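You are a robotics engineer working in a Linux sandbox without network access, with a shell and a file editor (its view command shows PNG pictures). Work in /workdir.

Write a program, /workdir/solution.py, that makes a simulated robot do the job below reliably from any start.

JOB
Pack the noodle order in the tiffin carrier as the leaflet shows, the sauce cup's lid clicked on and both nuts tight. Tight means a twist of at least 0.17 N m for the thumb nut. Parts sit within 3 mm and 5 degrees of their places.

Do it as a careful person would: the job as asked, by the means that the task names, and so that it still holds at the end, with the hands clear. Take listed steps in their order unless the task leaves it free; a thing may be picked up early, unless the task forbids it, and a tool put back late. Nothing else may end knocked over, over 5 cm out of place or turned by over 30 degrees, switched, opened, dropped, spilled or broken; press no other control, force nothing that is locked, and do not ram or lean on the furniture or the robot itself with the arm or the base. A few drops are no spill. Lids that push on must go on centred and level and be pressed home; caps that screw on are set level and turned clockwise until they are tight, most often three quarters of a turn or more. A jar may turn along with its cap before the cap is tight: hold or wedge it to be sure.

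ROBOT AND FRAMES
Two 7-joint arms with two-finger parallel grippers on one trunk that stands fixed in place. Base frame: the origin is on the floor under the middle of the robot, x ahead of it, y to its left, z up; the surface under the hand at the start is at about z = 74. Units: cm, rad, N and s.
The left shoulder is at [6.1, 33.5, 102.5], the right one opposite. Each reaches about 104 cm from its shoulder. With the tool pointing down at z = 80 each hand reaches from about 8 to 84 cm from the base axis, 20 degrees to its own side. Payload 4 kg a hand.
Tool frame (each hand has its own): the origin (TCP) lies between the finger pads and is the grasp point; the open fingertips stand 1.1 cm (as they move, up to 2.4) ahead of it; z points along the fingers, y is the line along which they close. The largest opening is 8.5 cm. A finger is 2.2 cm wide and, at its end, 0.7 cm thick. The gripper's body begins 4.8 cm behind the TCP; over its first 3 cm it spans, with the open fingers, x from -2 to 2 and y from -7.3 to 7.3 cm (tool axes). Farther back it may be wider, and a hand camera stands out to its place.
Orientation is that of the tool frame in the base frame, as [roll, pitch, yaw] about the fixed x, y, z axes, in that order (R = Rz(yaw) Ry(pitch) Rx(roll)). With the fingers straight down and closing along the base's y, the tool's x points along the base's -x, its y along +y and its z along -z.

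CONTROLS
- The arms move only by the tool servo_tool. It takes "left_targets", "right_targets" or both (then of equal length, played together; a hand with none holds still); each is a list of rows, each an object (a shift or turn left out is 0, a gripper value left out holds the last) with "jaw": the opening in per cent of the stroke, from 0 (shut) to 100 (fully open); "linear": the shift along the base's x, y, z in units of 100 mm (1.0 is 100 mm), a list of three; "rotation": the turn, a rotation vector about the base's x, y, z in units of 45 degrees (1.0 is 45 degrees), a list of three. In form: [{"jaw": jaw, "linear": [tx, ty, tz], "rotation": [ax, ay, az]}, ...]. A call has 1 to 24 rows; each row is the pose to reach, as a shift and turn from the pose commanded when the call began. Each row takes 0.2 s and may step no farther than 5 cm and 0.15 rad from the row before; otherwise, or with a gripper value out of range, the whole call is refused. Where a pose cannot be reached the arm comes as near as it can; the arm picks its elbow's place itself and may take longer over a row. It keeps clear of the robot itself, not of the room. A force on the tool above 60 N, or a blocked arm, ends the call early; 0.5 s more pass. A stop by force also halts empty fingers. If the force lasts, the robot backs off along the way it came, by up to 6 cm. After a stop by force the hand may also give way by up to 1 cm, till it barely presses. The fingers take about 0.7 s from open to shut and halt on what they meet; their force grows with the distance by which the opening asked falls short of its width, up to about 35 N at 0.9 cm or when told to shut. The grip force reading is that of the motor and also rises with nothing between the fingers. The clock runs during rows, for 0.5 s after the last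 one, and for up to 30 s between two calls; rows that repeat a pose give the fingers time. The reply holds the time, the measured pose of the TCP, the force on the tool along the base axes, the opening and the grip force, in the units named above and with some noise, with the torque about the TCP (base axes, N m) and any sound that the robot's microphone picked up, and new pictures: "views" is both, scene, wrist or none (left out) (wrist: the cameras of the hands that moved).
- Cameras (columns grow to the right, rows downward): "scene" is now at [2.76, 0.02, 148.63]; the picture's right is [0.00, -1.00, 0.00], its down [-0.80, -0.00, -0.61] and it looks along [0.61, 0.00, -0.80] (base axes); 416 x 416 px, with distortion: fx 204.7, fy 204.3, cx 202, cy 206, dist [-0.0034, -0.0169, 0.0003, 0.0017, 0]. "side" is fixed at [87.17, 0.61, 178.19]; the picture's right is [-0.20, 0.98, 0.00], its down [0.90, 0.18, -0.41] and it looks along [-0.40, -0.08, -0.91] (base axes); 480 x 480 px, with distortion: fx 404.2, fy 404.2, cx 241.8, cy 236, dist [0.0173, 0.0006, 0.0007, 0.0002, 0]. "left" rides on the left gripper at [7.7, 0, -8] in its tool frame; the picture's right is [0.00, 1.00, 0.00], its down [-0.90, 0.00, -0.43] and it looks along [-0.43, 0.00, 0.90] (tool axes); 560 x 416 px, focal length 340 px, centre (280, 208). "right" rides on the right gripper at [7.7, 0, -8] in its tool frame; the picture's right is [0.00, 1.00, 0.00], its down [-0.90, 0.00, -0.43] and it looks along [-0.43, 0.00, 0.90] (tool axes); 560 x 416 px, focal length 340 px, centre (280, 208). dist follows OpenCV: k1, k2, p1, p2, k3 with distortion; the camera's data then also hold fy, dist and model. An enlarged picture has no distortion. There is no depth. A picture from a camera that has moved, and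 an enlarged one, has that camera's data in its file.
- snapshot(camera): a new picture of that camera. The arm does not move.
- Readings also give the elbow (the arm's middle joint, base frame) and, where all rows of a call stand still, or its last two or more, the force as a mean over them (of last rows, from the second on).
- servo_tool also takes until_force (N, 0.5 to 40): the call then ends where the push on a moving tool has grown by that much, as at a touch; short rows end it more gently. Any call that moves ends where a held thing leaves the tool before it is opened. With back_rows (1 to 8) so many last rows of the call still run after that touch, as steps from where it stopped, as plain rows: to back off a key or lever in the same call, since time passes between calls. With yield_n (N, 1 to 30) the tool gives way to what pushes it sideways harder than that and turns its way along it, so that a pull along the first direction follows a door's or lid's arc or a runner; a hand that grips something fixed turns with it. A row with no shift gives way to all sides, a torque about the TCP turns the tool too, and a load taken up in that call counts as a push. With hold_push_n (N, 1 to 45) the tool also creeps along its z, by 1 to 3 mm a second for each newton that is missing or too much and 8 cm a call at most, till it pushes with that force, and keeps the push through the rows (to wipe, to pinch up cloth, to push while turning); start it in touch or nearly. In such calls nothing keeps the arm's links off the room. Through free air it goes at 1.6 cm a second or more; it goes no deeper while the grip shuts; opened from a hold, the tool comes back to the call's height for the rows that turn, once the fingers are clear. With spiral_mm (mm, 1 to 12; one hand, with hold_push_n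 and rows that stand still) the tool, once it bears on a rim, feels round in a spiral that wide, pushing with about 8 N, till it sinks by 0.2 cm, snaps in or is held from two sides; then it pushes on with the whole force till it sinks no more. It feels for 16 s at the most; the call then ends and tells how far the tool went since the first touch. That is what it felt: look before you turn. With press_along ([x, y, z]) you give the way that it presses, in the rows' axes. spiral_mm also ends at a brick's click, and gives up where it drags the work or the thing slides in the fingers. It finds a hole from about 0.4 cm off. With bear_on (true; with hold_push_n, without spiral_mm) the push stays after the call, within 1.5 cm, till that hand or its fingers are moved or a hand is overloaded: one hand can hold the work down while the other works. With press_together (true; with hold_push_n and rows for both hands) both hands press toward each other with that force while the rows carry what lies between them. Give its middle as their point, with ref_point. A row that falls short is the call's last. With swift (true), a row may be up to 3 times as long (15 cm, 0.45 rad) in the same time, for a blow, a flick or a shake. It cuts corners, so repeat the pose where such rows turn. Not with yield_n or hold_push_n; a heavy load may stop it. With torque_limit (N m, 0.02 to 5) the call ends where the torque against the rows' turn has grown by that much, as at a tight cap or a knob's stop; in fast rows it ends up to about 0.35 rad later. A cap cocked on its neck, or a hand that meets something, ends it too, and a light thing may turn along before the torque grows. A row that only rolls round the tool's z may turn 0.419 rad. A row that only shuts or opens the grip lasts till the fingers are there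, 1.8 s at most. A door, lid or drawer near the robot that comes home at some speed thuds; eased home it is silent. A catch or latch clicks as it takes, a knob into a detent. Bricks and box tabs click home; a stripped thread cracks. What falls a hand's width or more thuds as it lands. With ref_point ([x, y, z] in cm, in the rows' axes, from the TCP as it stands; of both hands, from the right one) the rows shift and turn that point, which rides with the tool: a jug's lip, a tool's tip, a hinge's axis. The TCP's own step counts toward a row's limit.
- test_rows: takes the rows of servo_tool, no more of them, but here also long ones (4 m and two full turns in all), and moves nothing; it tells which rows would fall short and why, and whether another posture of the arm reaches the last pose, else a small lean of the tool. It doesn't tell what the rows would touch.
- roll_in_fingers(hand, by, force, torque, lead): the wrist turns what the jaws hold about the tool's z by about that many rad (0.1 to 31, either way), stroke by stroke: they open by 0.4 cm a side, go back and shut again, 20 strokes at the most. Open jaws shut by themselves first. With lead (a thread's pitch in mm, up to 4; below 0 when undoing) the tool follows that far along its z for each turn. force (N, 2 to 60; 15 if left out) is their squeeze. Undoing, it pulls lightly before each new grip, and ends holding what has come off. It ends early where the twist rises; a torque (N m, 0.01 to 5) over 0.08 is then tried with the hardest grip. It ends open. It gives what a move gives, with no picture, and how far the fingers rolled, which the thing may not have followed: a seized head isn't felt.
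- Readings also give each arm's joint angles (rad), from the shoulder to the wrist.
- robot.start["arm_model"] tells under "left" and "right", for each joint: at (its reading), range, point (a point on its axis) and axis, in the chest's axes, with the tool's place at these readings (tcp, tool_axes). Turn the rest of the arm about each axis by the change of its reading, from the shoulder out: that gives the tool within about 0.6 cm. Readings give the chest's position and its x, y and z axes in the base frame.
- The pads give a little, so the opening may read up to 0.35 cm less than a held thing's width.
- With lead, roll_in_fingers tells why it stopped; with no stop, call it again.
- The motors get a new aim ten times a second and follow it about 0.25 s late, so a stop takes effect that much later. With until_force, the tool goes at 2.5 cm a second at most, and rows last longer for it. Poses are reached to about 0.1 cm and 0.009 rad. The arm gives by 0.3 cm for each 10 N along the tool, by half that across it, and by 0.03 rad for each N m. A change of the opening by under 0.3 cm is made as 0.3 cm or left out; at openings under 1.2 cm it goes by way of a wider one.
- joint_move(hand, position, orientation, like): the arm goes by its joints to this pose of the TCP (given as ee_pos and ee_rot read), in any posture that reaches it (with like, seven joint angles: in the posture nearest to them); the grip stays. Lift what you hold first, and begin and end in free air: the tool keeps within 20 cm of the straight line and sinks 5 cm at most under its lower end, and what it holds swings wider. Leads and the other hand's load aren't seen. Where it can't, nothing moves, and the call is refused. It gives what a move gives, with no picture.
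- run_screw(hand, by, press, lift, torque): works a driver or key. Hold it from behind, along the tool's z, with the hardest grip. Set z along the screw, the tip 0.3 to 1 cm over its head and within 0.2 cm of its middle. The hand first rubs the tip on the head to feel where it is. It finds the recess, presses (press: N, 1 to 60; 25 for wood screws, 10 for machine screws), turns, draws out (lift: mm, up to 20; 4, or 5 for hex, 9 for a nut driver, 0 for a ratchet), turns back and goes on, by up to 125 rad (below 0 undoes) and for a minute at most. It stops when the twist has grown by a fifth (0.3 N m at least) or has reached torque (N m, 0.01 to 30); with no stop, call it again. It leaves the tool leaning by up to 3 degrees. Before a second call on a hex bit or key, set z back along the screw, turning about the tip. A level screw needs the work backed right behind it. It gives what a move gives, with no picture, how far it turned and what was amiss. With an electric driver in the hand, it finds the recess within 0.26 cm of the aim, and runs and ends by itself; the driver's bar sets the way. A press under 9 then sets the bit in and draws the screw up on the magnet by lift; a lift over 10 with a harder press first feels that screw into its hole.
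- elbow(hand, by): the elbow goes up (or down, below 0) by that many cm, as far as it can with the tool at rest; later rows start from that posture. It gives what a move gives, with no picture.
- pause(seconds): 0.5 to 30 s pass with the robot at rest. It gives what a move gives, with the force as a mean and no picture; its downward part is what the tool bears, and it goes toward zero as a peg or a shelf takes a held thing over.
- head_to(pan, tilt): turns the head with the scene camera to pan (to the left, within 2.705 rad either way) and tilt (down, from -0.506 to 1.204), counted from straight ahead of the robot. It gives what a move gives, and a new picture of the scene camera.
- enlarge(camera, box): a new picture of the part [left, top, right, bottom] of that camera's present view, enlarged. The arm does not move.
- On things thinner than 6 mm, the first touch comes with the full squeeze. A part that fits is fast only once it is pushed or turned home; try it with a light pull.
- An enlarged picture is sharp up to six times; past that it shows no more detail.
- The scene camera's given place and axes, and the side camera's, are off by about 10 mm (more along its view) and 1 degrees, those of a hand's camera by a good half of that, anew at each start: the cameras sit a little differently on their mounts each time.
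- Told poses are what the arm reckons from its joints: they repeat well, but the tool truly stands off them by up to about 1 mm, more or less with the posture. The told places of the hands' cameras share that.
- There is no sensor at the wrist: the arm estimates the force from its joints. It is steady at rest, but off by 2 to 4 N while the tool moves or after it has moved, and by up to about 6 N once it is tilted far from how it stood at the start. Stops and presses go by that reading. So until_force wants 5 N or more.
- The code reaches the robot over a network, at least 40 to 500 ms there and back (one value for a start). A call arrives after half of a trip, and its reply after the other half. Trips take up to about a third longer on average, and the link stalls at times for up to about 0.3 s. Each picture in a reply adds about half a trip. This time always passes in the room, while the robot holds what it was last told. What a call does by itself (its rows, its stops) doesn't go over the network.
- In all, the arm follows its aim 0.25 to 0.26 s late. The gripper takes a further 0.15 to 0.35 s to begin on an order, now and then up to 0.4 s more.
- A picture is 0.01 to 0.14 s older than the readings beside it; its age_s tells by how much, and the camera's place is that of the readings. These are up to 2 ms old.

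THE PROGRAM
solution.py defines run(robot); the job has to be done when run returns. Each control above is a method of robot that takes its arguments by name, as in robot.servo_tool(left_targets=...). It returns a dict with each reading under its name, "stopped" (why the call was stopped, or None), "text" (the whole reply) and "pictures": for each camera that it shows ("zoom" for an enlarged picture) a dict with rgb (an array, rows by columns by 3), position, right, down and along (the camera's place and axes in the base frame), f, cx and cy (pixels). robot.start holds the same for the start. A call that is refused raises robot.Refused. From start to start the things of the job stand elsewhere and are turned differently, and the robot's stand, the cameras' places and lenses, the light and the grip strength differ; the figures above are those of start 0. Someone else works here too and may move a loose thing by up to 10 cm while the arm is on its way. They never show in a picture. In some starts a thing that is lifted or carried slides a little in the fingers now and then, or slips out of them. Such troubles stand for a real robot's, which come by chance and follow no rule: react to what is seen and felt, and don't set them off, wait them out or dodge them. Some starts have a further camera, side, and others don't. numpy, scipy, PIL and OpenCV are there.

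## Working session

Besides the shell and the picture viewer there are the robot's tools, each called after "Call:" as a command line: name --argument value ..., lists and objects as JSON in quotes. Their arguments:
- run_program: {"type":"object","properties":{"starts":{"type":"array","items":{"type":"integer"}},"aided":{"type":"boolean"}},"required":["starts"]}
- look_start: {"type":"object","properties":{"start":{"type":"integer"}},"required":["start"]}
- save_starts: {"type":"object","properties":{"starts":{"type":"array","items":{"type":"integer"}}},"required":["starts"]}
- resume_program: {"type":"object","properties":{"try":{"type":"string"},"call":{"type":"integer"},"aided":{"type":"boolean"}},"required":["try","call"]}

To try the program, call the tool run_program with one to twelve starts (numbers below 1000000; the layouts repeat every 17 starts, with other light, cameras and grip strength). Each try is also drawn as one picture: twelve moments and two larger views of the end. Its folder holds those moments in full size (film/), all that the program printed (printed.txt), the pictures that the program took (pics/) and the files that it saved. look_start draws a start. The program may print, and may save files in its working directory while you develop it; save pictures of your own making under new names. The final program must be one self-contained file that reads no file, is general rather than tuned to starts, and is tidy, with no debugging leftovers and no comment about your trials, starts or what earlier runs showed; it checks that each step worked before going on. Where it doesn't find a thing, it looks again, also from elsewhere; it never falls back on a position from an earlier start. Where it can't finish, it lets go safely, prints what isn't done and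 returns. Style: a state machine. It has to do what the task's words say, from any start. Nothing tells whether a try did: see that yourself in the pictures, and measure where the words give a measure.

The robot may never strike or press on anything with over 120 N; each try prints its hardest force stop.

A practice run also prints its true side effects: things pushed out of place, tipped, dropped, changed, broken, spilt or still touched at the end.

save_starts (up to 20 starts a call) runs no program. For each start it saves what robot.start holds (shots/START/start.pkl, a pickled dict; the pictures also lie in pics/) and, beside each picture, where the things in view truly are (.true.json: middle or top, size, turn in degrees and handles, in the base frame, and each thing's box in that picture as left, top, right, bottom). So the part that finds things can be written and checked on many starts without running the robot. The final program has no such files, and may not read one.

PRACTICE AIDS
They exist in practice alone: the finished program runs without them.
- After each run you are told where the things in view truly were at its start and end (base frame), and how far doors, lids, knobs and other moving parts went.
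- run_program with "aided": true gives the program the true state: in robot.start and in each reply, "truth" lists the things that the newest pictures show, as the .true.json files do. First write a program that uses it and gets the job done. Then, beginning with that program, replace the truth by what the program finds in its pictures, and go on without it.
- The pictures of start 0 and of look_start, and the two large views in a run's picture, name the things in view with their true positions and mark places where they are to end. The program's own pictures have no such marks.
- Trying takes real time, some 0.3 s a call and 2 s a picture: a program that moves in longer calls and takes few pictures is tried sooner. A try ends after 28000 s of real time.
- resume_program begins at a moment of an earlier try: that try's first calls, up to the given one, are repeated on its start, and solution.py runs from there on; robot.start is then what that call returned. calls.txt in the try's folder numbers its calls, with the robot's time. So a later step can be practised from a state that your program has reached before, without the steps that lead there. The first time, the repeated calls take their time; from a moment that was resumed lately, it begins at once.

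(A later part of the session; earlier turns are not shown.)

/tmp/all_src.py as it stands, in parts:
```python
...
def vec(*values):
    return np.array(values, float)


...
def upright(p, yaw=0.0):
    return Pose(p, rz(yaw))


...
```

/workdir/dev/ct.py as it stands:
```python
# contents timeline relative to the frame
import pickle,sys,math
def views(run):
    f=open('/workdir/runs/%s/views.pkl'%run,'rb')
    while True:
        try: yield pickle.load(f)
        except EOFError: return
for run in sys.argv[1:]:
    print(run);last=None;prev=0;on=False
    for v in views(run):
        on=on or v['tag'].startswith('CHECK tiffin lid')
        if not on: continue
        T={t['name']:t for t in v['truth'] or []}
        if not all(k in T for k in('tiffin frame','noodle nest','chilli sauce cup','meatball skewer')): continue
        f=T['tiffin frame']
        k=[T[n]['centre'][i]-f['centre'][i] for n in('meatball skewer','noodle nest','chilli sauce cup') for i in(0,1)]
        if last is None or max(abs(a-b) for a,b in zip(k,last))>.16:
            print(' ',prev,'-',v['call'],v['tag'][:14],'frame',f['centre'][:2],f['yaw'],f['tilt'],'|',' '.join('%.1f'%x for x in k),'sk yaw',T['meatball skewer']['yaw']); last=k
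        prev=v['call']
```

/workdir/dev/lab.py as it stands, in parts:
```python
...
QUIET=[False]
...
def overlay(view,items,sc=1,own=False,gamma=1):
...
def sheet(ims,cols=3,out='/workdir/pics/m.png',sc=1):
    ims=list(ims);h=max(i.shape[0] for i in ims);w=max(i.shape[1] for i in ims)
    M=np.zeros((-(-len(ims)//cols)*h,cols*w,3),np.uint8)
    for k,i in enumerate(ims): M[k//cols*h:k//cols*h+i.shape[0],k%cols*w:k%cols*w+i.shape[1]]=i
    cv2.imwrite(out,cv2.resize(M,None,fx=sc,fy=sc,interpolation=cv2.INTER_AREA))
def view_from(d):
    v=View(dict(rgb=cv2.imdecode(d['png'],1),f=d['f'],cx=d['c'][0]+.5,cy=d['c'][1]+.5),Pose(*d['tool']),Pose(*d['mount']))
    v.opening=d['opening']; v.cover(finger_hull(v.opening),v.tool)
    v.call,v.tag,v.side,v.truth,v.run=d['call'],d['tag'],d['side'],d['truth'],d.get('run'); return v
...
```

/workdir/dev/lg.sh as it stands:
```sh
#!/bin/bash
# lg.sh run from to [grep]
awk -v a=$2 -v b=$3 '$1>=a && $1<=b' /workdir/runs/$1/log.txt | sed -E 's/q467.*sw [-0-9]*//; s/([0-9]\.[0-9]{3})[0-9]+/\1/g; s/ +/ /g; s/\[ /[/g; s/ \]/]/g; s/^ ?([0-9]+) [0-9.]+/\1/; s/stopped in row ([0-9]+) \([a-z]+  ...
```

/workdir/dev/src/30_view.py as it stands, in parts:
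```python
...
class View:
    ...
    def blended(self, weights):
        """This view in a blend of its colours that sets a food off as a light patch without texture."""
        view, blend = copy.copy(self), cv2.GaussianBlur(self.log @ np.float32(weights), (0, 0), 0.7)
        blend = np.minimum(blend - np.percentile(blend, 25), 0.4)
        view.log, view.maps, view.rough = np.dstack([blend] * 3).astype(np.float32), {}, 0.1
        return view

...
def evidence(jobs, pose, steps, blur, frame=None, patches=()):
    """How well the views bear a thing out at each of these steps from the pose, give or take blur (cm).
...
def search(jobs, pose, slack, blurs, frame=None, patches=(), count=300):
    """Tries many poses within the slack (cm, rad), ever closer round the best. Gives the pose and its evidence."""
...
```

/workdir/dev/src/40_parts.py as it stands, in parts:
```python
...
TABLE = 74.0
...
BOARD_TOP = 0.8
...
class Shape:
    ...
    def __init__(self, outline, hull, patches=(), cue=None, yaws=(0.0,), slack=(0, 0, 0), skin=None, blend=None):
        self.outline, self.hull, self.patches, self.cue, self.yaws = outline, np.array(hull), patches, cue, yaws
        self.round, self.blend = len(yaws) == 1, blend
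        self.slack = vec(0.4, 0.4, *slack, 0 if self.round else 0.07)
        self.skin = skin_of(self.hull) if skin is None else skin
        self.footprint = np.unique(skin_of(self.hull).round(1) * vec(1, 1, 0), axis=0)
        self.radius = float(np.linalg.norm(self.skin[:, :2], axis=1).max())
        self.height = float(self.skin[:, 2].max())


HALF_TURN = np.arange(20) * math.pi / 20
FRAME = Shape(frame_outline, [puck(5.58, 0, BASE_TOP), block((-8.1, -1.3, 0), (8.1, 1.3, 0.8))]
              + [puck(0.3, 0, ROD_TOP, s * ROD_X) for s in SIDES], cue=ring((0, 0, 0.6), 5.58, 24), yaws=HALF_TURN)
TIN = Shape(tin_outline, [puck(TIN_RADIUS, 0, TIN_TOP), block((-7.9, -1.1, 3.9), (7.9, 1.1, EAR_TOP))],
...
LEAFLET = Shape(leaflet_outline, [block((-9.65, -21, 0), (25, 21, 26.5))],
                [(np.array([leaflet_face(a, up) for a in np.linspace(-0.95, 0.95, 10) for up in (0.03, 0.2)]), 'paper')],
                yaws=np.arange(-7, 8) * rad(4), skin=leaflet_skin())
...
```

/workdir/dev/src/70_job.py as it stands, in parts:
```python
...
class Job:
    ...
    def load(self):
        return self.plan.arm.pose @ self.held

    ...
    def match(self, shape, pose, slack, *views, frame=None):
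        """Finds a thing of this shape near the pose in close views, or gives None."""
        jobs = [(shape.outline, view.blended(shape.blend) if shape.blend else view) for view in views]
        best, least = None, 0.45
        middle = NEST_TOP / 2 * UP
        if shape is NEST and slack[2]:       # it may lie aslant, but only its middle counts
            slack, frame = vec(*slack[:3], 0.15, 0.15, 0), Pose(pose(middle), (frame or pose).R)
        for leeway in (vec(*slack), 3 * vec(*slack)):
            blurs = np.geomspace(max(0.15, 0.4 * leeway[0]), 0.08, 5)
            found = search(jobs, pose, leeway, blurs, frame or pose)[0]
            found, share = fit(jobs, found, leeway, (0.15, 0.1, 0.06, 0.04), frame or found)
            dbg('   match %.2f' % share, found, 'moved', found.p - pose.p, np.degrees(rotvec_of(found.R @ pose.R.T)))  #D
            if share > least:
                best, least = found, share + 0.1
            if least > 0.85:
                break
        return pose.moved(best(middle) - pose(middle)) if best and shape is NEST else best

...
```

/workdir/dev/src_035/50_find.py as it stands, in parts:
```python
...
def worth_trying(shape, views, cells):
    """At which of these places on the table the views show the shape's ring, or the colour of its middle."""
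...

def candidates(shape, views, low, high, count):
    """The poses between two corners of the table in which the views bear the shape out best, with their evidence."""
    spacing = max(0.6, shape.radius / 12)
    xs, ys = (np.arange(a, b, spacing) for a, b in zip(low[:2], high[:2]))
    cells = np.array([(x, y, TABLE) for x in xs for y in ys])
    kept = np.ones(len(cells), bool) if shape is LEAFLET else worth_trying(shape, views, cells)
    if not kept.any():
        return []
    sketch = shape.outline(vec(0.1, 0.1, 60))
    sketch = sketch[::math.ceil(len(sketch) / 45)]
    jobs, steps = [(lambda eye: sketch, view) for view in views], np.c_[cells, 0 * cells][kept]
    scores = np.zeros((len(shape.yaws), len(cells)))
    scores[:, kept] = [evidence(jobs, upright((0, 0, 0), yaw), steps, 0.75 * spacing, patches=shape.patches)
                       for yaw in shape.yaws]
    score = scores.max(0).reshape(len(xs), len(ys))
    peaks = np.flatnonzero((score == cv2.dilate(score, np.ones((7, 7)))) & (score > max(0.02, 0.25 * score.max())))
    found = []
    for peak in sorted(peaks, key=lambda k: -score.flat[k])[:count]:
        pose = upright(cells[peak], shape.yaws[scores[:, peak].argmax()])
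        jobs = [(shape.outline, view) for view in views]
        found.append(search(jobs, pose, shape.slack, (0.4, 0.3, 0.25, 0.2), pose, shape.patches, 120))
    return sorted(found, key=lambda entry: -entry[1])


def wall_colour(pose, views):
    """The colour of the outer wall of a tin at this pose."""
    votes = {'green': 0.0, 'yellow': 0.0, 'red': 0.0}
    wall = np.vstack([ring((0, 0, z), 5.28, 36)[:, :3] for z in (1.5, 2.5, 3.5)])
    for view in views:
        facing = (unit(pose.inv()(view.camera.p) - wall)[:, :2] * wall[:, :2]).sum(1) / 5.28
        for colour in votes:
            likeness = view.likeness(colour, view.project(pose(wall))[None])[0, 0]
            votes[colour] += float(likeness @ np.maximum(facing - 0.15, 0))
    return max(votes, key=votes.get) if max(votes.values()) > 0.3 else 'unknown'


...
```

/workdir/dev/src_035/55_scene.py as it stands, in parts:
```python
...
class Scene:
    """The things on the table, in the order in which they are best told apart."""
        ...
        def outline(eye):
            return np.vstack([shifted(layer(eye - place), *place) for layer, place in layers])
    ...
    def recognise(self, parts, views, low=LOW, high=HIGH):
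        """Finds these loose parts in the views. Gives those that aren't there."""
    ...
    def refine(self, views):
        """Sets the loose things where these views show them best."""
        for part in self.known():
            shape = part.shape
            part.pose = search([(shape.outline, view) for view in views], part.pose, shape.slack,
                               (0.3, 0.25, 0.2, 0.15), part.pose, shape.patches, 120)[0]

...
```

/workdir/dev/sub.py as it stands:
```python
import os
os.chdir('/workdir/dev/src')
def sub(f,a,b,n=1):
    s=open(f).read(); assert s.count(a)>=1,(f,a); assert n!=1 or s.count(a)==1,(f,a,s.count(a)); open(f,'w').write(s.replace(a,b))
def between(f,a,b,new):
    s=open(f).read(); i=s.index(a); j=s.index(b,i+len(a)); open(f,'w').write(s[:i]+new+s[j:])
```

```bash
cd /workdir/dev; cat > /tmp/e.py <<'EOF'
from sub import *
sub('30_view.py',"view.log, view.maps, view.rough = np.dstack([blend] * 3).astype(np.float32), {}, 0.1","view.log, view.maps, view.rough = np.dstack([blend] * 3).astype(np.float32), {}, 0.1\n        view.tone = self.tone")
sub('40_parts.py','''        self.height = float(self.skin[:, 2].max())
''','''        self.height = float(self.skin[:, 2].max())

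    def jobs(self, views):
        """Its outline paired with each view, in the colours in which that shows best."""
        return [(self.outline, view.blended(self.blend) if self.blend else view) for view in views]
''')
sub('70_job.py',"        jobs = [(shape.outline, view.blended(shape.blend) if shape.blend else view) for view in views]\n        best, least = None, 0.45","        jobs, best, least = shape.jobs(views), None, 0.45")
sub('55_scene.py',"search([(shape.outline, view) for view in views], part.pose, shape.slack,\n                               (0.3,","search(shape.jobs(views), part.pose, shape.slack,\n                               (0.3,")
between('50_find.py','def candidates(','def wall_colour','''def candidates(shape, views, low, high, count):
    """The poses between two corners of the table in which the views bear the shape out best, with their evidence."""
    spacing = max(0.6, shape.radius / 12)
    xs, ys = (np.arange(a, b, spacing) for a, b in zip(low[:2], high[:2]))
    cells = np.array([(x, y, TABLE + (BOARD_TOP / 2 if shape.blend else 0)) for x in xs for y in ys])
    kept = np.ones(len(cells), bool) if shape is LEAFLET else worth_trying(shape, views, cells)
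    if not kept.any():
        return []
    sketch = shape.outline(vec(0.1, 0.1, 60))
    sketch = sketch[::math.ceil(len(sketch) / 45)]
    jobs, steps = shape.jobs(views), np.c_[cells, 0 * cells][kept]
    sketches, scores = [(lambda eye: sketch, view) for _, view in jobs], np.zeros((len(shape.yaws), len(cells)))
    scores[:, kept] = [evidence(sketches, upright((0, 0, 0), yaw), steps, 0.75 * spacing, patches=shape.patches)
                       for yaw in shape.yaws]
    score = scores.max(0).reshape(len(xs), len(ys))
    peaks = np.flatnonzero((score == cv2.dilate(score, np.ones((7, 7)))) & (score > max(0.02, 0.25 * score.max())))
    found = []
    for peak in sorted(peaks, key=lambda k: -score.flat[k])[:count]:
        pose = upright(cells[peak], shape.yaws[scores[:, peak].argmax()])
        found.append(search(jobs, pose, shape.slack, (0.4, 0.3, 0.25, 0.2), pose, shape.patches, 120))
    return sorted(found, key=lambda entry: -entry[1])


''')
EOF
(cd src; ../py /tmp/e.py); cat > /tmp/v.py <<'EOF'
from lab import *
import pickle,resource,lab
rss=lambda:resource.getrusage(0).ru_maxrss//1024
D=pickle.load(open('/workdir/dev/surveys.pkl','rb'))['036_start60']; print('base',rss())
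V=[view_from(d) for d in D]; print('views',rss())
sc=Scene()
for p in sc.parts:
    if p.name in('yellow tin','red tin','second nut'): continue
    QUIET[0]=p.name not in('skewer','noodle nest')
    sc.recognise([p],V); print(p.name,rss(),[len(v.maps) for v in V][:3])
EOF
./py /tmp/v.py
```

```text
base 191
views 191
tiffin lid 209 [5, 2, 4]
green tin 262 [6, 5, 6]
frame 283 [6, 5, 6]
leaflet 283 [7, 8, 8]
handle 283 [7, 8, 8]
sauce cup 283 [7, 8, 8]
cup lid 283 [7, 8, 8]
   candidate noodle nest <41.03 -31.96 74.10 yaw -0.0 tilt 0.0> 0.77 
noodle nest 322 [7, 8, 8]
   candidate skewer <41.02 3.10 74.61 yaw 156.1 tilt 11.2> 0.59 
   candidate skewer <78.05 11.87 74.40 yaw 80.6 tilt 1.9> 0.18 clash
   candidate skewer <78.00 8.91 74.25 yaw 89.3 tilt 1.1> 0.17 clash
   candidate skewer <78.09 14.96 74.55 yaw 82.1 tilt 1.8> 0.16 clash
   candidate skewer <77.06 -0.15 74.52 yaw 82.1 tilt 3.6> 0.13 clash
skewer 343 [7, 8, 8]
first nut 343 [7, 8, 8]
board 343 [7, 9, 8]
```

```bash
cd /workdir/dev; cat > /tmp/e.py <<'EOF'
from sub import *
sub('50_find.py','''        found.append(search(jobs, pose, shape.slack, (0.4, 0.3, 0.25, 0.2), pose, shape.patches, 120))
''','''        found.append(search(jobs, pose, shape.slack, (0.4, 0.3, 0.25, 0.2), pose, shape.patches, 120))
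    for view in views:
        view.maps.clear()
''')
EOF
(cd src; ../py /tmp/e.py); ./py /tmp/v.py | tail -1; (J=2 ./py sv.py > /tmp/sv.txt 2>&1 &); cd ..; dev/lg.sh 036_start58 600 756 | grep -n "SETBACK\|== \|screwed" | tail -42 | head -24 | cut -c1-120
```

```text
board 250 [0, 0, 0]
3:601 == TIGHTEN first nut
15:610 SETBACK the fingers do not get round the nuts
16:610 == RECOVER first nut
24:617 == TIGHTEN first nut
37:626 SETBACK the fingers do not get round the nuts
38:626 == RECOVER first nut
46:633 == TIGHTEN first nut
59:642 SETBACK the fingers do not get round the nuts
60:642 == RECOVER first nut
67:648 == TIGHTEN first nut
80:656 SETBACK the fingers do not get round the nuts
81:656 == RECOVER first nut
88:662 == TIGHTEN first nut
101:670 SETBACK the fingers do not get round the nuts
102:670 == RECOVER first nut
109:676 == TIGHTEN first nut
121:684 SETBACK the fingers do not get round the nuts
122:684 == RECOVER first nut
130:691 == TIGHTEN first nut
143:700 SETBACK the fingers do not get round the nuts
144:700 == RECOVER first nut
152:707 == TIGHTEN first nut
166:716 SETBACK the fingers do not get round the nuts
167:716 == RECOVER first nut
```

```bash
cd /workdir; L=1 dev/lg.sh 036_start58 593 626 | cut -c1-190; grep -h "screwed" runs/036_start58/log.txt | awk '{printf "%s:%s/%s ", $4,$5,$6}'; echo; grep -n "== TIGHTEN" runs/036_start58/log.txt | head -3
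```

```text
593 r [58.75 -8.89 95.88] yaw 89.3 lean [28.81 -0.63] F [-2.1 -2. 0.5] Tz 0.27 op 3.2 0.8 S4 TOUCH
594 r [58.76 -8.92 95.88] yaw 89.3 lean [28.81 -0.63] F [-2.3 -2.3 0.] Tz 0.22 op 3.2 0.9 S2 TOUCH
594 SETBACK the fingers do not get round the nuts
594 == RECOVER first nut
595 l pause [59.01 5.3 97.14] yaw 41.7 lean [-0.09 0.07] F [0.3 -0.51 -0.04] Tz -0.25 op 3.33 0.1 
596 r pause [58.75 -8.91 95.89] yaw 89.3 lean [28.81 -0.75] F [-2.14 -2.65 -0.38] Tz 0.23 op 3.2 0.5 
597 l [59.01 5.29 97.14] yaw 41.7 lean [-0.09 0.07] F [0.3 -0.51 -0.01] Tz -0.24 op 4.19 0.1 
598 r [58.76 -8.91 95.89] yaw 89.3 lean [28.81 -0.75] F [-1.45 -1.74 -1.02] Tz 0.22 op 4.13 0.0 
599 l [49.27 24.13 101.65] yaw -177.9 lean [-0.37 -0.3] F [0. -0.5 -0.2] Tz -0.24 op 4.19 0.1 
600 l [40.01 42.06 106.03] yaw -44.9 lean [-0.23 0.06] F [1. -2. -1.6] Tz -0.23 op 4.19 0.0 
601 r [40.01 -42.01 105.95] yaw 89.2 lean [0.29 0.03] F [0.7 -1.6 -0.3] Tz 0.24 op 4.13 0.0 
601 == TIGHTEN first nut
602 l [49.76 23.05 101.4] yaw -161.8 lean [-0.11 0.26] F [-1.3 -0.3 1.3] Tz -0.30 op 8.51 0.1 
603 l [59.04 5.28 97.05] yaw 89.3 lean [0.12 0.09] F [-0.6 1.9 -1.1] Tz -0.12 op 8.51 0.0 
604 match 0.75 <58.89 -1.51 74.00 yaw -91.0 tilt 0.0> moved [0.01 0.01 -0.] [-0. 0. -0.03]
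604 TRUTH tiffin frame [58.6, -1.5, 83.6] 86.0 0 [74.0, 93.3]
606 l [59.01 5.3 97.12] yaw 43.0 lean [0.07 0.22] F [-0.1 0.4 -1.3] Tz -0.14 op 3.33 0.1 
607 match 0.92 <59.09 5.31 92.09 yaw -91.0 tilt 0.0> moved [0.09 0.02 -0.03] [-0. 0. -0.]
607 TRUTH thumb nut [59.0, 5.2, 92.8] 90.0 0 [92.1, 93.5]
607 TRUTH thumb nut [58.2, -8.3, 92.7] 117.0 0 [92.0, 93.4]
608 r [58.81 -8.81 97.96] yaw 89.2 lean [28.47 -0.68] F [0.4 -1.4 0.4] Tz 0.31 op 3.33 0.1 
609 r [58.79 -8.88 95.83] yaw 89.2 lean [28.47 -0.56] F [-0.2 -2. 0.7] Tz 0.31 op 3.33 0.7 S4 TOUCH
610 r [58.81 -8.87 95.87] yaw 89.2 lean [28.47 -0.68] F [-0.2 -1.3 1.5] Tz 0.16 op 3.33 0.0 S2 TOUCH
610 SETBACK the fingers do not get round the nuts
610 == RECOVER first nut
611 l pause [58.98 5.28 97.14] yaw 43.0 lean [0.07 0.22] F [0.29 0.59 -0.67] Tz -0.05 op 3.33 0.1 
612 r pause [58.8 -8.87 95.87] yaw 89.2 lean [28.47 -0.68] F [0.08 -1.03 1.46] Tz 0.17 op 3.33 0.9 
613 l [58.98 5.28 97.14] yaw 43.0 lean [0.07 0.22] F [0.29 0.6 -0.66] Tz -0.04 op 4.22 0.1 
614 r [58.81 -8.87 95.88] yaw 89.2 lean [28.47 -0.68] F [0.47 -0.69 0.8] Tz 0.16 op 4.22 0.2 
615 l [49.17 24.12 101.71] yaw -177.3 lean [0.1 -0.11] F [1.2 -1.5 -1.3] Tz -0.16 op 4.22 0.1 
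616 l [40.03 41.98 105.99] yaw -45.0 lean [-0.23 -0.18] F [1.5 0. -1.8] Tz -0.38 op 4.22 0.0 
617 r [39.94 -41.98 106.01] yaw 89.2 lean [0.12 0.03] F [0.9 -2.2 -0.4] Tz 0.00 op 4.22 0.1 
617 == TIGHTEN first nut
618 l [49.88 23.07 101.4] yaw -161.7 lean [0.02 0.01] F [0. 0.8 -1.7] Tz -0.21 op 8.51 0.1 
619 l [58.95 5.27 97.03] yaw 89.1 lean [0.01 0.38] F [1. 1. -0.2] Tz -0.20 op 8.51 0.1 
620 match 0.71 <58.89 -1.52 74.00 yaw -90.9 tilt 0.0> moved [-0. -0.02 0.] [-0. -0. 0.15]
620 match 0.71 <58.89 -1.53 74.00 yaw -90.8 tilt 0.0> moved [-0. -0.02 -0.] [-0. 0. 0.15]
620 TRUTH tiffin frame [58.6, -1.5, 83.6] 86.0 0 [74.0, 93.3]
622 l [59.03 5.3 97.06] yaw 43.2 lean [-0.15 -0.14] F [1.3 0.2 -0.3] Tz -0.28 op 3.23 0.1 
623 match 0.90 <59.08 5.28 92.10 yaw -90.9 tilt 0.0> moved [0.09 0.01 0.01] [-0. 0. 0.]
623 TRUTH thumb nut [59.0, 5.2, 92.8] 90.0 0 [92.1, 93.5]
623 TRUTH thumb nut [58.2, -8.3, 92.7] 117.0 0 [92.0, 93.4]
624 r [58.81 -8.8 97.93] yaw 89.4 lean [28.47 -0.48] F [0.7 -0.7 1.] Tz 0.25 op 3.33 0.1 
625 r [58.84 -8.9 95.87] yaw 89.5 lean [28.87 -0.54] F [-0.3 -2.3 1.5] Tz 0.25 op 3.33 0.4 S4 TOUCH
626 r [58.83 -8.93 95.84] yaw 89.5 lean [28.87 -0.42] F [-1.5 -2.6 0.5] Tz 0.28 op 3.36 0.8 S2 TOUCH
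626 SETBACK the fingers do not get round the nuts
626 == RECOVER first nut
89:0/92.604 178:0/92.588 266:0/92.550 355:0/92.522 444:0/92.482 533:0/92.475 621:0/92.466 710:0/92.418 799:0/92.434 887:0/92.381 976:0/92.343 1065:0/92.337 1154:0/92.339 1243:0/92.301 1332:0/92.270 1421:0/92.265 1509:0/92.186 1598:0/92.182 1687:0/92.169 1776:0/92.162 89:0/92.572 178:0/92.512 266:0/92.518 355:0/92.482 444:0/92.463 533:0/92.432 621:0/92.403 710:0/92.410 799:0/92.356 888:0/92.337 976:0/92.322 1065:0/92.269 1154:0/92.268 1243:0/92.230 1332:0/92.221 1420:0/92.211 1509:0/92.160 1598:0/92.136 1686:0/92.112 1775:0/92.086 1864:0/92.061 1953:0/92.042 2042:0/92.032 
621: 342  657.4 == TIGHTEN first nut wall 1854
786: 455  990.0 == TIGHTEN second nut wall 2493
985: 584 1370.5 == TIGHTEN first nut wall 3179
```

```bash
cd /workdir; python3 - <<'EOF'
import pickle
S=pickle.load(open('dev/surveys.pkl','rb')); seen={}
for r,D in S.items():
    L=int(r.split('start')[1])%17
    for d in D:
        for t in d['truth'] or []:
            if t['name'] in('meatball skewer','noodle nest'): seen.setdefault(L,{}).setdefault(t['name'][:1],set()).add(t['tilt'])
print({k:v for k,v in sorted(seen.items())})
EOF
grep -h "TRUTH meatball" runs/036_start67/log.txt | cut -c1-120; grep -n "SETBACK" runs/036_start6[17]/log.txt | cut -c1-120; cat /tmp/sv.txt
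```

```text
{0: {'m': {14}, 'n': {14}}, 1: {'m': {0}, 'n': {15}}, 2: {'m': {0}, 'n': {0}}, 3: {'m': {0}, 'n': {14}}, 4: {'m': {9}, 'n': {0}}, 5: {'m': {0}, 'n': {0}}, 6: {'m': {9}, 'n': {0}}, 7: {'m': {0}, 'n': {0}}, 8: {'m': {78}, 'n': {0}}, 9: {'m': {15}, 'n': {0}}, 10: {'m': {0}, 'n': {0}}, 11: {'m': {0}, 'n': {17}}, 12: {'m': {0}, 'n': {0}}, 13: {'m': {0}, 'n': {18}}, 14: {'m': {0}, 'n': {0}}, 15: {'m': {0}, 'n': {0}}, 16: {'m': {140}, 'n': {0}}}
  96  178.2    TRUTH meatball skewer [43.6, -1.5, 75.2] -80.0 140 [73.4, 77.1]
 104  193.6    TRUTH meatball skewer [63.3, 5.8, 95.7] -90.0 140 [93.8, 97.5]
 111  205.7    TRUTH meatball skewer [63.1, 5.8, 76.7] -91.0 140 [74.9, 78.6]
 124  230.4    TRUTH meatball skewer [63.4, 5.7, 76.7] -90.0 140 [74.9, 78.6]
runs/036_start61/log.txt:180: 105  225.2 SETBACK the skewer does not lie in the hand as it should
runs/036_start61/log.txt:191: 111  239.7 SETBACK the frame is not where it was
runs/036_start61/log.txt:689: 377  802.8 SETBACK a part slipped out of the right hand
runs/036_start67/log.txt:286: 166  311.1 SETBACK a part slipped out of the left hand
runs/036_start67/log.txt:310: 177  334.7 SETBACK the noodle nest is not where it was
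```

```bash
cd /workdir; dev/lg.sh 036_start61 96 135 | cut -c1-170 | head -60; cd dev; cat > /tmp/v.py <<'EOF'
from lab import *
ims=[]
for v in load('036_start61'):
    if 96<=v.call<=125 and v.f>345 and 'skewer' in v.tag: ims.append(overlay(v,[]))
sheet(ims[:6],3,sc=.8)
EOF
./py /tmp/v.py
```

```text
96 match 0.91 <61.77 -5.26 74.83 yaw 90.4 tilt 0.1> moved [-0.04 0.08 0.] [0. 0. -0.17]
96 TRUTH green tin [61.8, -5.2, 77.4] -90.0 0 [74.8, 80.0]
96 == TAKE skewer
97 r [44.49 4.25 80.46] yaw -157.8 F [-1.1 -1.5 2.3] op 4.84 0.1 
98 match 0.98 <44.34 4.24 74.72 yaw -138.9 tilt 1.2> moved [-0.06 0.03 -0.16] [-0.52 0.61 0.53]
98 TRUTH meatball skewer [44.4, 4.3, 76.1] 41.0 0 [74.8, 77.4]
99 r [44.42 4.26 80.29] yaw -157.3 F [-1.1 -1.1 1.6] op 4.84 0.1 
100 r [44.34 4.28 77.95] yaw -157.3 F [0.1 0.3 1.1] op 4.84 0.0 
101 r [44.36 4.3 77.98] yaw -157.3 F [0.06 -0.38 0.9] op 2.83 0.2 
102 r [44.36 4.3 77.98] yaw -157.3 F [0.08 -0.44 0.98] op 2.63 1.9 
103 r [44.38 4.29 79.99] yaw -157.3 F [-0.8 0. -0.1] op 2.63 2.5 
103 == SET_IN skewer
104 r [61.79 -5.32 97.8] yaw -107.7 F [-0.3 0.7 1.7] op 2.52 0.1 heard: thud
105 match 0.02 <61.78 -5.39 94.60 yaw -88.8 tilt 0.1> moved [-0.02 -0.11 0.05] [-0.26 0.08 0.6]
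105 match 0.10 <61.82 -5.24 94.29 yaw -79.9 tilt 2.0> moved [0.01 0.04 -0.26] [1.66 -0.57 9.47]
105 SETBACK the skewer does not lie in the hand as it should
105 == RECOVER skewer
106 l pause [39.99 42.05 105.99] yaw 90.4 F [2.06 -0.96 -0.85] op 8.51 0.0 
107 r pause [61.76 -5.3 97.82] yaw -107.7 F [-0.41 0.72 1.63] op 2.52 0.0 
108 r [61.76 -5.3 97.81] yaw -107.7 F [-0.4 0.71 1.62] op 3.53 0.0 
109 r [40.02 -41.95 106.02] yaw -107.7 F [-1.6 -0.2 0.8] op 3.53 0.1 
109 == CHECK skewer
110 r [58.93 -4.31 97.86] yaw -107.8 F [-0.5 0.2 -0.3] op 8.51 0.1 
111 match 0.09 <61.59 -4.51 75.53 yaw -92.7 tilt 0.0> moved [-0.17 0.75 0.] [0. 0. -3.04]
111 match 0.12 <60.73 -4.21 75.53 yaw -101.4 tilt 0.0> moved [-1.03 1.05 -0.] [-0. -0. -11.71]
111 SETBACK the frame is not where it was
111 == RECOVER skewer
112 l pause [39.99 42.02 105.98] yaw 90.4 F [1.55 -2.01 -1.02] op 8.51 0.2 
113 r pause [58.94 -4.35 97.89] yaw -108.4 F [-0.3 0.56 0.4] op 8.51 0.1 
114 r [39.93 -42.01 106.1] yaw -108.2 F [0.5 -0.7 1.3] op 8.51 0.1 
114 == FIND skewer
115 r [58.49 0.42 105.42] yaw -60.2 F [-1.3 -0.3 1.4] op 8.51 0.0 
117 r [55.28 -5.31 105.41] yaw 0.4 F [-1.8 0.9 0.1] op 8.51 0.0 
118 r elbow [55.28 -5.3 105.42] yaw 0.3 F [-0.9 0.7 0.5] op 8.51 0.0 
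119 candidate frame <61.79 -5.16 74.00 yaw 90.4 tilt 0.0> 0.62 clash
119 candidate frame <51.78 -19.48 74.00 yaw 143.5 tilt 0.0> 0.28 clash
119 candidate frame <64.35 -19.12 74.00 yaw 109.7 tilt 0.0> 0.19 clash
120 r [58.59 -9.34 106.84] yaw -138.6 F [-0.3 0. -0.4] op 8.51 0.0 
121 r [61.68 -13.04 108.11] yaw 90.0 F [-1. 0.5 1.2] op 8.51 0.0 
122 candidate frame <61.79 -5.16 74.00 yaw 90.4 tilt 0.0> 0.65 clash
122 candidate frame <51.73 -19.47 74.00 yaw 134.2 tilt 0.0> 0.24 clash
122 candidate frame <64.05 -19.11 74.00 yaw 107.8 tilt 0.0> 0.16 clash
122 == SURVEY skewer
123 r [40.02 -42.04 106.06] yaw 90.0 F [0.3 0.4 0.8] op 8.51 0.0 
124 l [39.98 39.95 105.97] yaw -153.5 F [2.5 -0.4 -1.] op 8.51 0.1 
125 l [40.03 38.02 106.03] yaw -44.8 F [1. -0.5 0.2] op 8.51 0.2 
127 l [63. 37.98 105.94] yaw -35.3 F [0.7 -1.8 -0.4] op 8.48 0.0 
129 l [57.99 13.92 106.07] yaw -40.0 F [3. 0.1 -0.9] op 8.48 0.1 
131 l [37.97 14.1 105.96] yaw -54.9 F [2.9 -0.8 -0.7] op 8.51 0.0 
133 l [40.01 42.09 106.06] yaw -55.0 F [0.5 -0.4 0.] op 8.48 0.0 
134 r [40.01 -45.93 105.92] yaw 45.2 F [-1.3 1.9 2.8] op 8.51 0.0 
```

View /workdir/pics/m.png

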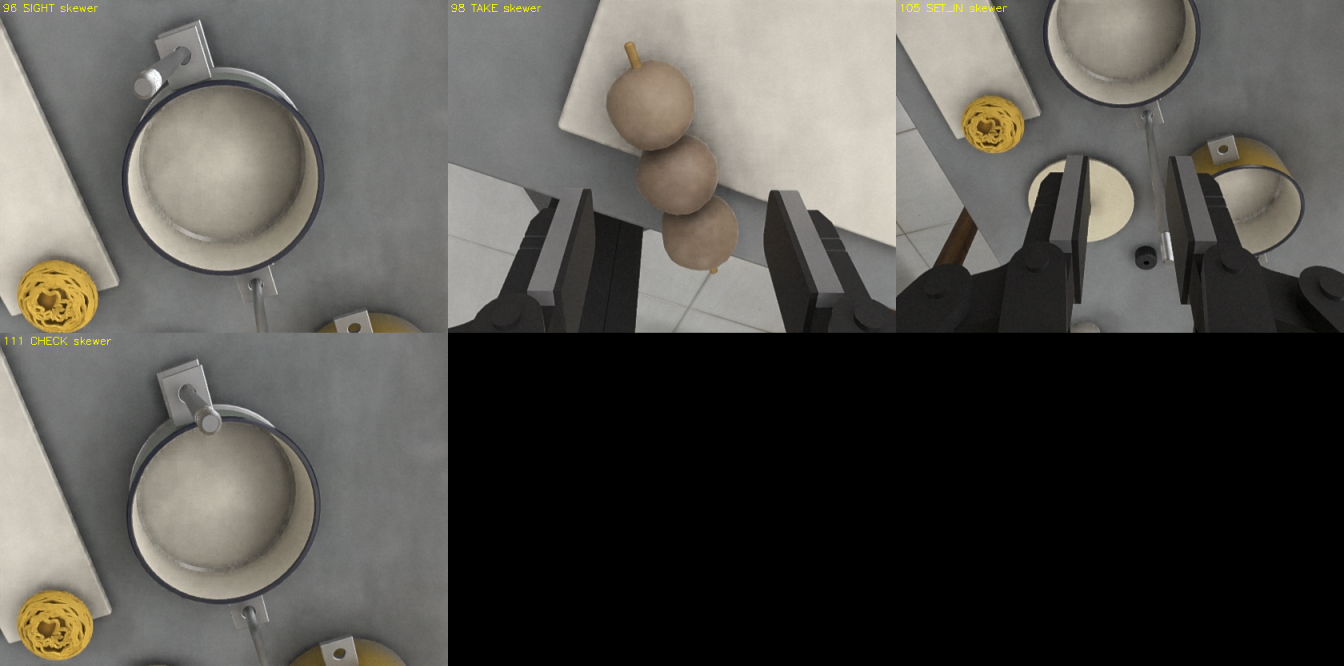

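```bash
cd /workdir; grep -h "TRUTH meatball\|candidate skewer" runs/036_start61/log.txt | cut -c1-120 | grep -v " 0\.[012]"; for r in runs/036_start*; do echo -n "${r#runs/} strong: $(grep -o 'op 0.4[0-9] [0-9.]*' $r/log.txt | head -1) "; for w in skewer "noodle nest"; do awk -v w="== TAKE $w" -v e="== CHECK $w" 'index($0,w){f=1} index($0,e){if(f){printf " || %s", s; exit}} f&&/ op [2-5]\./&&!/ op [0-9.]+ 0\.[0-3] q/{match($0,/ op [0-9.]+ [0-9.]+/); s=s substr($0,RSTART+3,RLENGTH-3) (index($0,"left the tool")?" LEFT":"") ";"}' $r/log.txt; done; echo; done; grep -h "ERROR" runs/036_start*/log.txt | grep "skewer\|nest" | sed 's/.*ERROR//; s/base.*//' | awk '{printf "%s;", $0}' | sed 's/tilt 0.0//g; s/noodle //g; s/yaw -\?0.0 / /g'; cat /tmp/sv.txt
```

```text
  98  209.4    TRUTH meatball skewer [44.4, 4.3, 76.1] 41.0 0 [74.8, 77.4]
 143  317.3    candidate skewer <44.76 4.42 74.69 yaw 44.2 tilt 2.7> 0.45 
 149  350.9    TRUTH meatball skewer [44.7, 4.6, 76.1] 45.0 0 [74.8, 77.4]
 157  369.8    TRUTH meatball skewer [61.9, -5.1, 96.0] -89.0 1 [94.6, 97.4]
 164  383.7    TRUTH meatball skewer [61.9, -5.2, 76.8] -89.0 0 [75.5, 78.1]
036_start55 strong: op 0.47 33.0  ||  2.63 2.8 LEFT; 2.63 1.9; 2.63 1.4; 2.63 2.2; 2.63 1.9; 2.63 2.1; 2.63 2.3; 2.63 2.0; ||  5.11 5.0; 5.11 5.0; 5.11 4.7; 5.11 4.3; 5.11 4.8;
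036_start57 strong: op 0.48 38.8  ||  2.71 2.0 LEFT; 3.24 1.0 LEFT; 2.59 5.7; 2.59 4.8; 2.59 5.0; 2.59 5.1; 2.59 5.3; ||  5.16 3.6; 5.16 3.5; 5.16 3.2; 5.16 2.9; 5.16 4.3;
036_start58 strong: op 0.48 34.1  ||  2.62 2.3; 2.62 2.4; 2.62 2.0; 2.62 2.1; 2.62 2.0; ||  5.12 2.4; 5.12 2.6; 5.12 2.3; 5.12 2.8; 5.12 2.8;
036_start60 strong: op 0.48 20.5 
036_start61 strong: op 0.48 27.8  ||  2.63 1.9; 2.63 2.5; ||  5.12 3.8; 5.12 4.3; 5.12 3.7; 5.12 4.0; 5.12 3.9;
036_start62 strong:  
036_start63 strong: op 0.47 42.1 
036_start64 strong: op 0.48 29.2 
036_start65 strong: op 0.48 24.7  ||  2.62 2.5; 2.62 2.4; 2.62 2.2; 2.62 2.6; 2.62 2.9; ||  5.15 3.1; 5.15 2.7; 5.15 3.0; 5.18 3.9; 5.15 3.1; 5.15 2.4; 5.15 2.6; 5.15 3.2; 5.18 2.8;
036_start66 strong: op 0.48 39.1  ||  2.63 3.5; 2.63 3.3; 2.63 2.9; 2.63 3.5; 2.63 2.8; ||  5.15 3.7; 5.15 3.5; 5.15 3.5; 5.15 3.0; 5.15 3.7;
036_start67 strong: op 0.48 33.8  ||  2.96 1.6 LEFT; 2.63 2.8; 2.63 3.7; 2.63 3.0; 2.63 3.2; 2.63 2.5; ||  5.11 1.6; 5.11 2.4; 5.11 2.7; 5.11 2.8; 5.11 2.4 LEFT; 5.11 2.9; 5.11 2.2; 5.11 2.6; 5.11 3.1; 5.11 2.5; 5.11 3.3; 5.11 3.3; 5.11 3.0;
036_start68 strong:  
 skewer <-0.17 0.01 0.00 yaw 0.1 > ; skewer <0.04 0.04 0.00 yaw 0.5 > ; nest <-0.01 0.02 0.00  > ; skewer <0.05 -0.12 0.00 yaw -0.3 > ; nest <-0.06 -0.01 -0.00  > ; skewer <-0.03 0.08 -0.00 yaw -0.3 > ; nest <-0.07 0.10 0.00  > ; skewer <0.06 -0.14 -0.00 yaw -0.2 > ; nest <-0.07 -0.03 -0.00  > ; skewer <0.05 -0.04 -0.00  > ; nest <-0.04 -0.02 -0.00  > ; skewer <0.06 0.00 0.00 yaw -0.4 > ; nest <-0.10 0.00 -0.00  > ; skewer <0.14 0.23 -0.00 yaw -1.1 > ; skewer <0.02 -0.03 0.00 yaw -0.2 > ; nest <-0.14 0.03 -0.00  > ;
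```

```bash
cd /workdir; sleep 100; cat /tmp/sv.txt; for r in 55 57 61 65 66 67; do echo -n "$r: "; grep -h "screwed" runs/036_start$r/log.txt | awk '{if($5>0||p>0&&0)printf "%s:%s(%s) ", $4,$5,$1; else if($4<l) printf "[%s] ", l; l=$4}'; echo; done; python3 dev/ct.py 036_start55 036_start66 036_start61 036_start65 036_start57 036_start67 | cut -c1-150
```

```text
55: [1776] [2044] 2220:1(610) 2241:2(615) 2065:1(633) 2092:2(638) 
57: [1778] [2043] 2226:1(613) 2246:2(618) [2246] 2147:1(641) 2163:2(646) 
61: [1777] [2044] 2220:1(679) 2225:2(684) [2225] 2151:1(707) 2180:2(712) 
65: [1776] [2042] 2225:1(725) 2235:2(730) [2235] 2139:1(753) 2154:2(758) 
66: [1776] [2044] 2215:1(621) 2216:2(626) [2216] 2137:1(649) 2138:2(654) 
67: [1776] [2042] 2241:1(687) 2242:2(692) [2242] 2153:1(715) 2159:2(720) 
036_start55
  0 - 269 CHECK tiffin l frame [57.6, -0.7] 90.0 0 | 0.1 -0.2 0.1 0.0 0.1 0.0 sk yaw -89.0
036_start66
  0 - 251 CHECK tiffin l frame [57.9, -1.6] 89.0 0 | 0.0 0.1 0.2 0.1 0.2 0.1 sk yaw 89.0
036_start61
  0 - 307 CHECK tiffin l frame [61.8, -5.2] -90.0 0 | 0.1 0.0 0.1 0.2 0.0 -0.1 sk yaw -89.0
  682 - 691 TIGHTEN second frame [61.7, -5.2] -91.0 0 | 0.2 0.0 0.2 0.1 0.2 -0.1 sk yaw -91.0
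  705 - 708 TIGHTEN second frame [61.7, -5.2] -91.0 0 | 0.2 0.0 0.0 0.1 0.0 -0.1 sk yaw -91.0
036_start65
  0 - 371 CHECK tiffin l frame [61.4, -7.5] -99.0 0 | -0.2 0.0 0.0 0.1 0.1 0.1 sk yaw -99.0
036_start57
  0 - 242 CHECK tiffin l frame [59.1, -2.6] -119.0 0 | -0.1 0.0 0.1 0.1 0.1 0.0 sk yaw -119.0
036_start67
  0 - 326 CHECK tiffin l frame [63.3, 5.6] -90.0 0 | 0.1 0.0 0.1 0.1 0.0 0.0 sk yaw -90.0
```

```bash
cd /workdir; cat /tmp/sv.txt | tail -80; ps aux | grep -E "sv.py|python" | head; wc -l dev/src/*.py
```

```text
agent     8914  0.0  0.0   4324  2640 ?        S    14:36   0:00 grep -E sv.py|python
    37 dev/src/05_debug.py
   120 dev/src/10_math.py
    77 dev/src/15_hull.py
   223 dev/src/20_arm.py
    69 dev/src/25_outline.py
   213 dev/src/30_view.py
    64 dev/src/35_mount.py
   201 dev/src/40_parts.py
    77 dev/src/50_find.py
   103 dev/src/55_scene.py
   262 dev/src/60_plan.py
   686 dev/src/70_job.py
  2132 total
```

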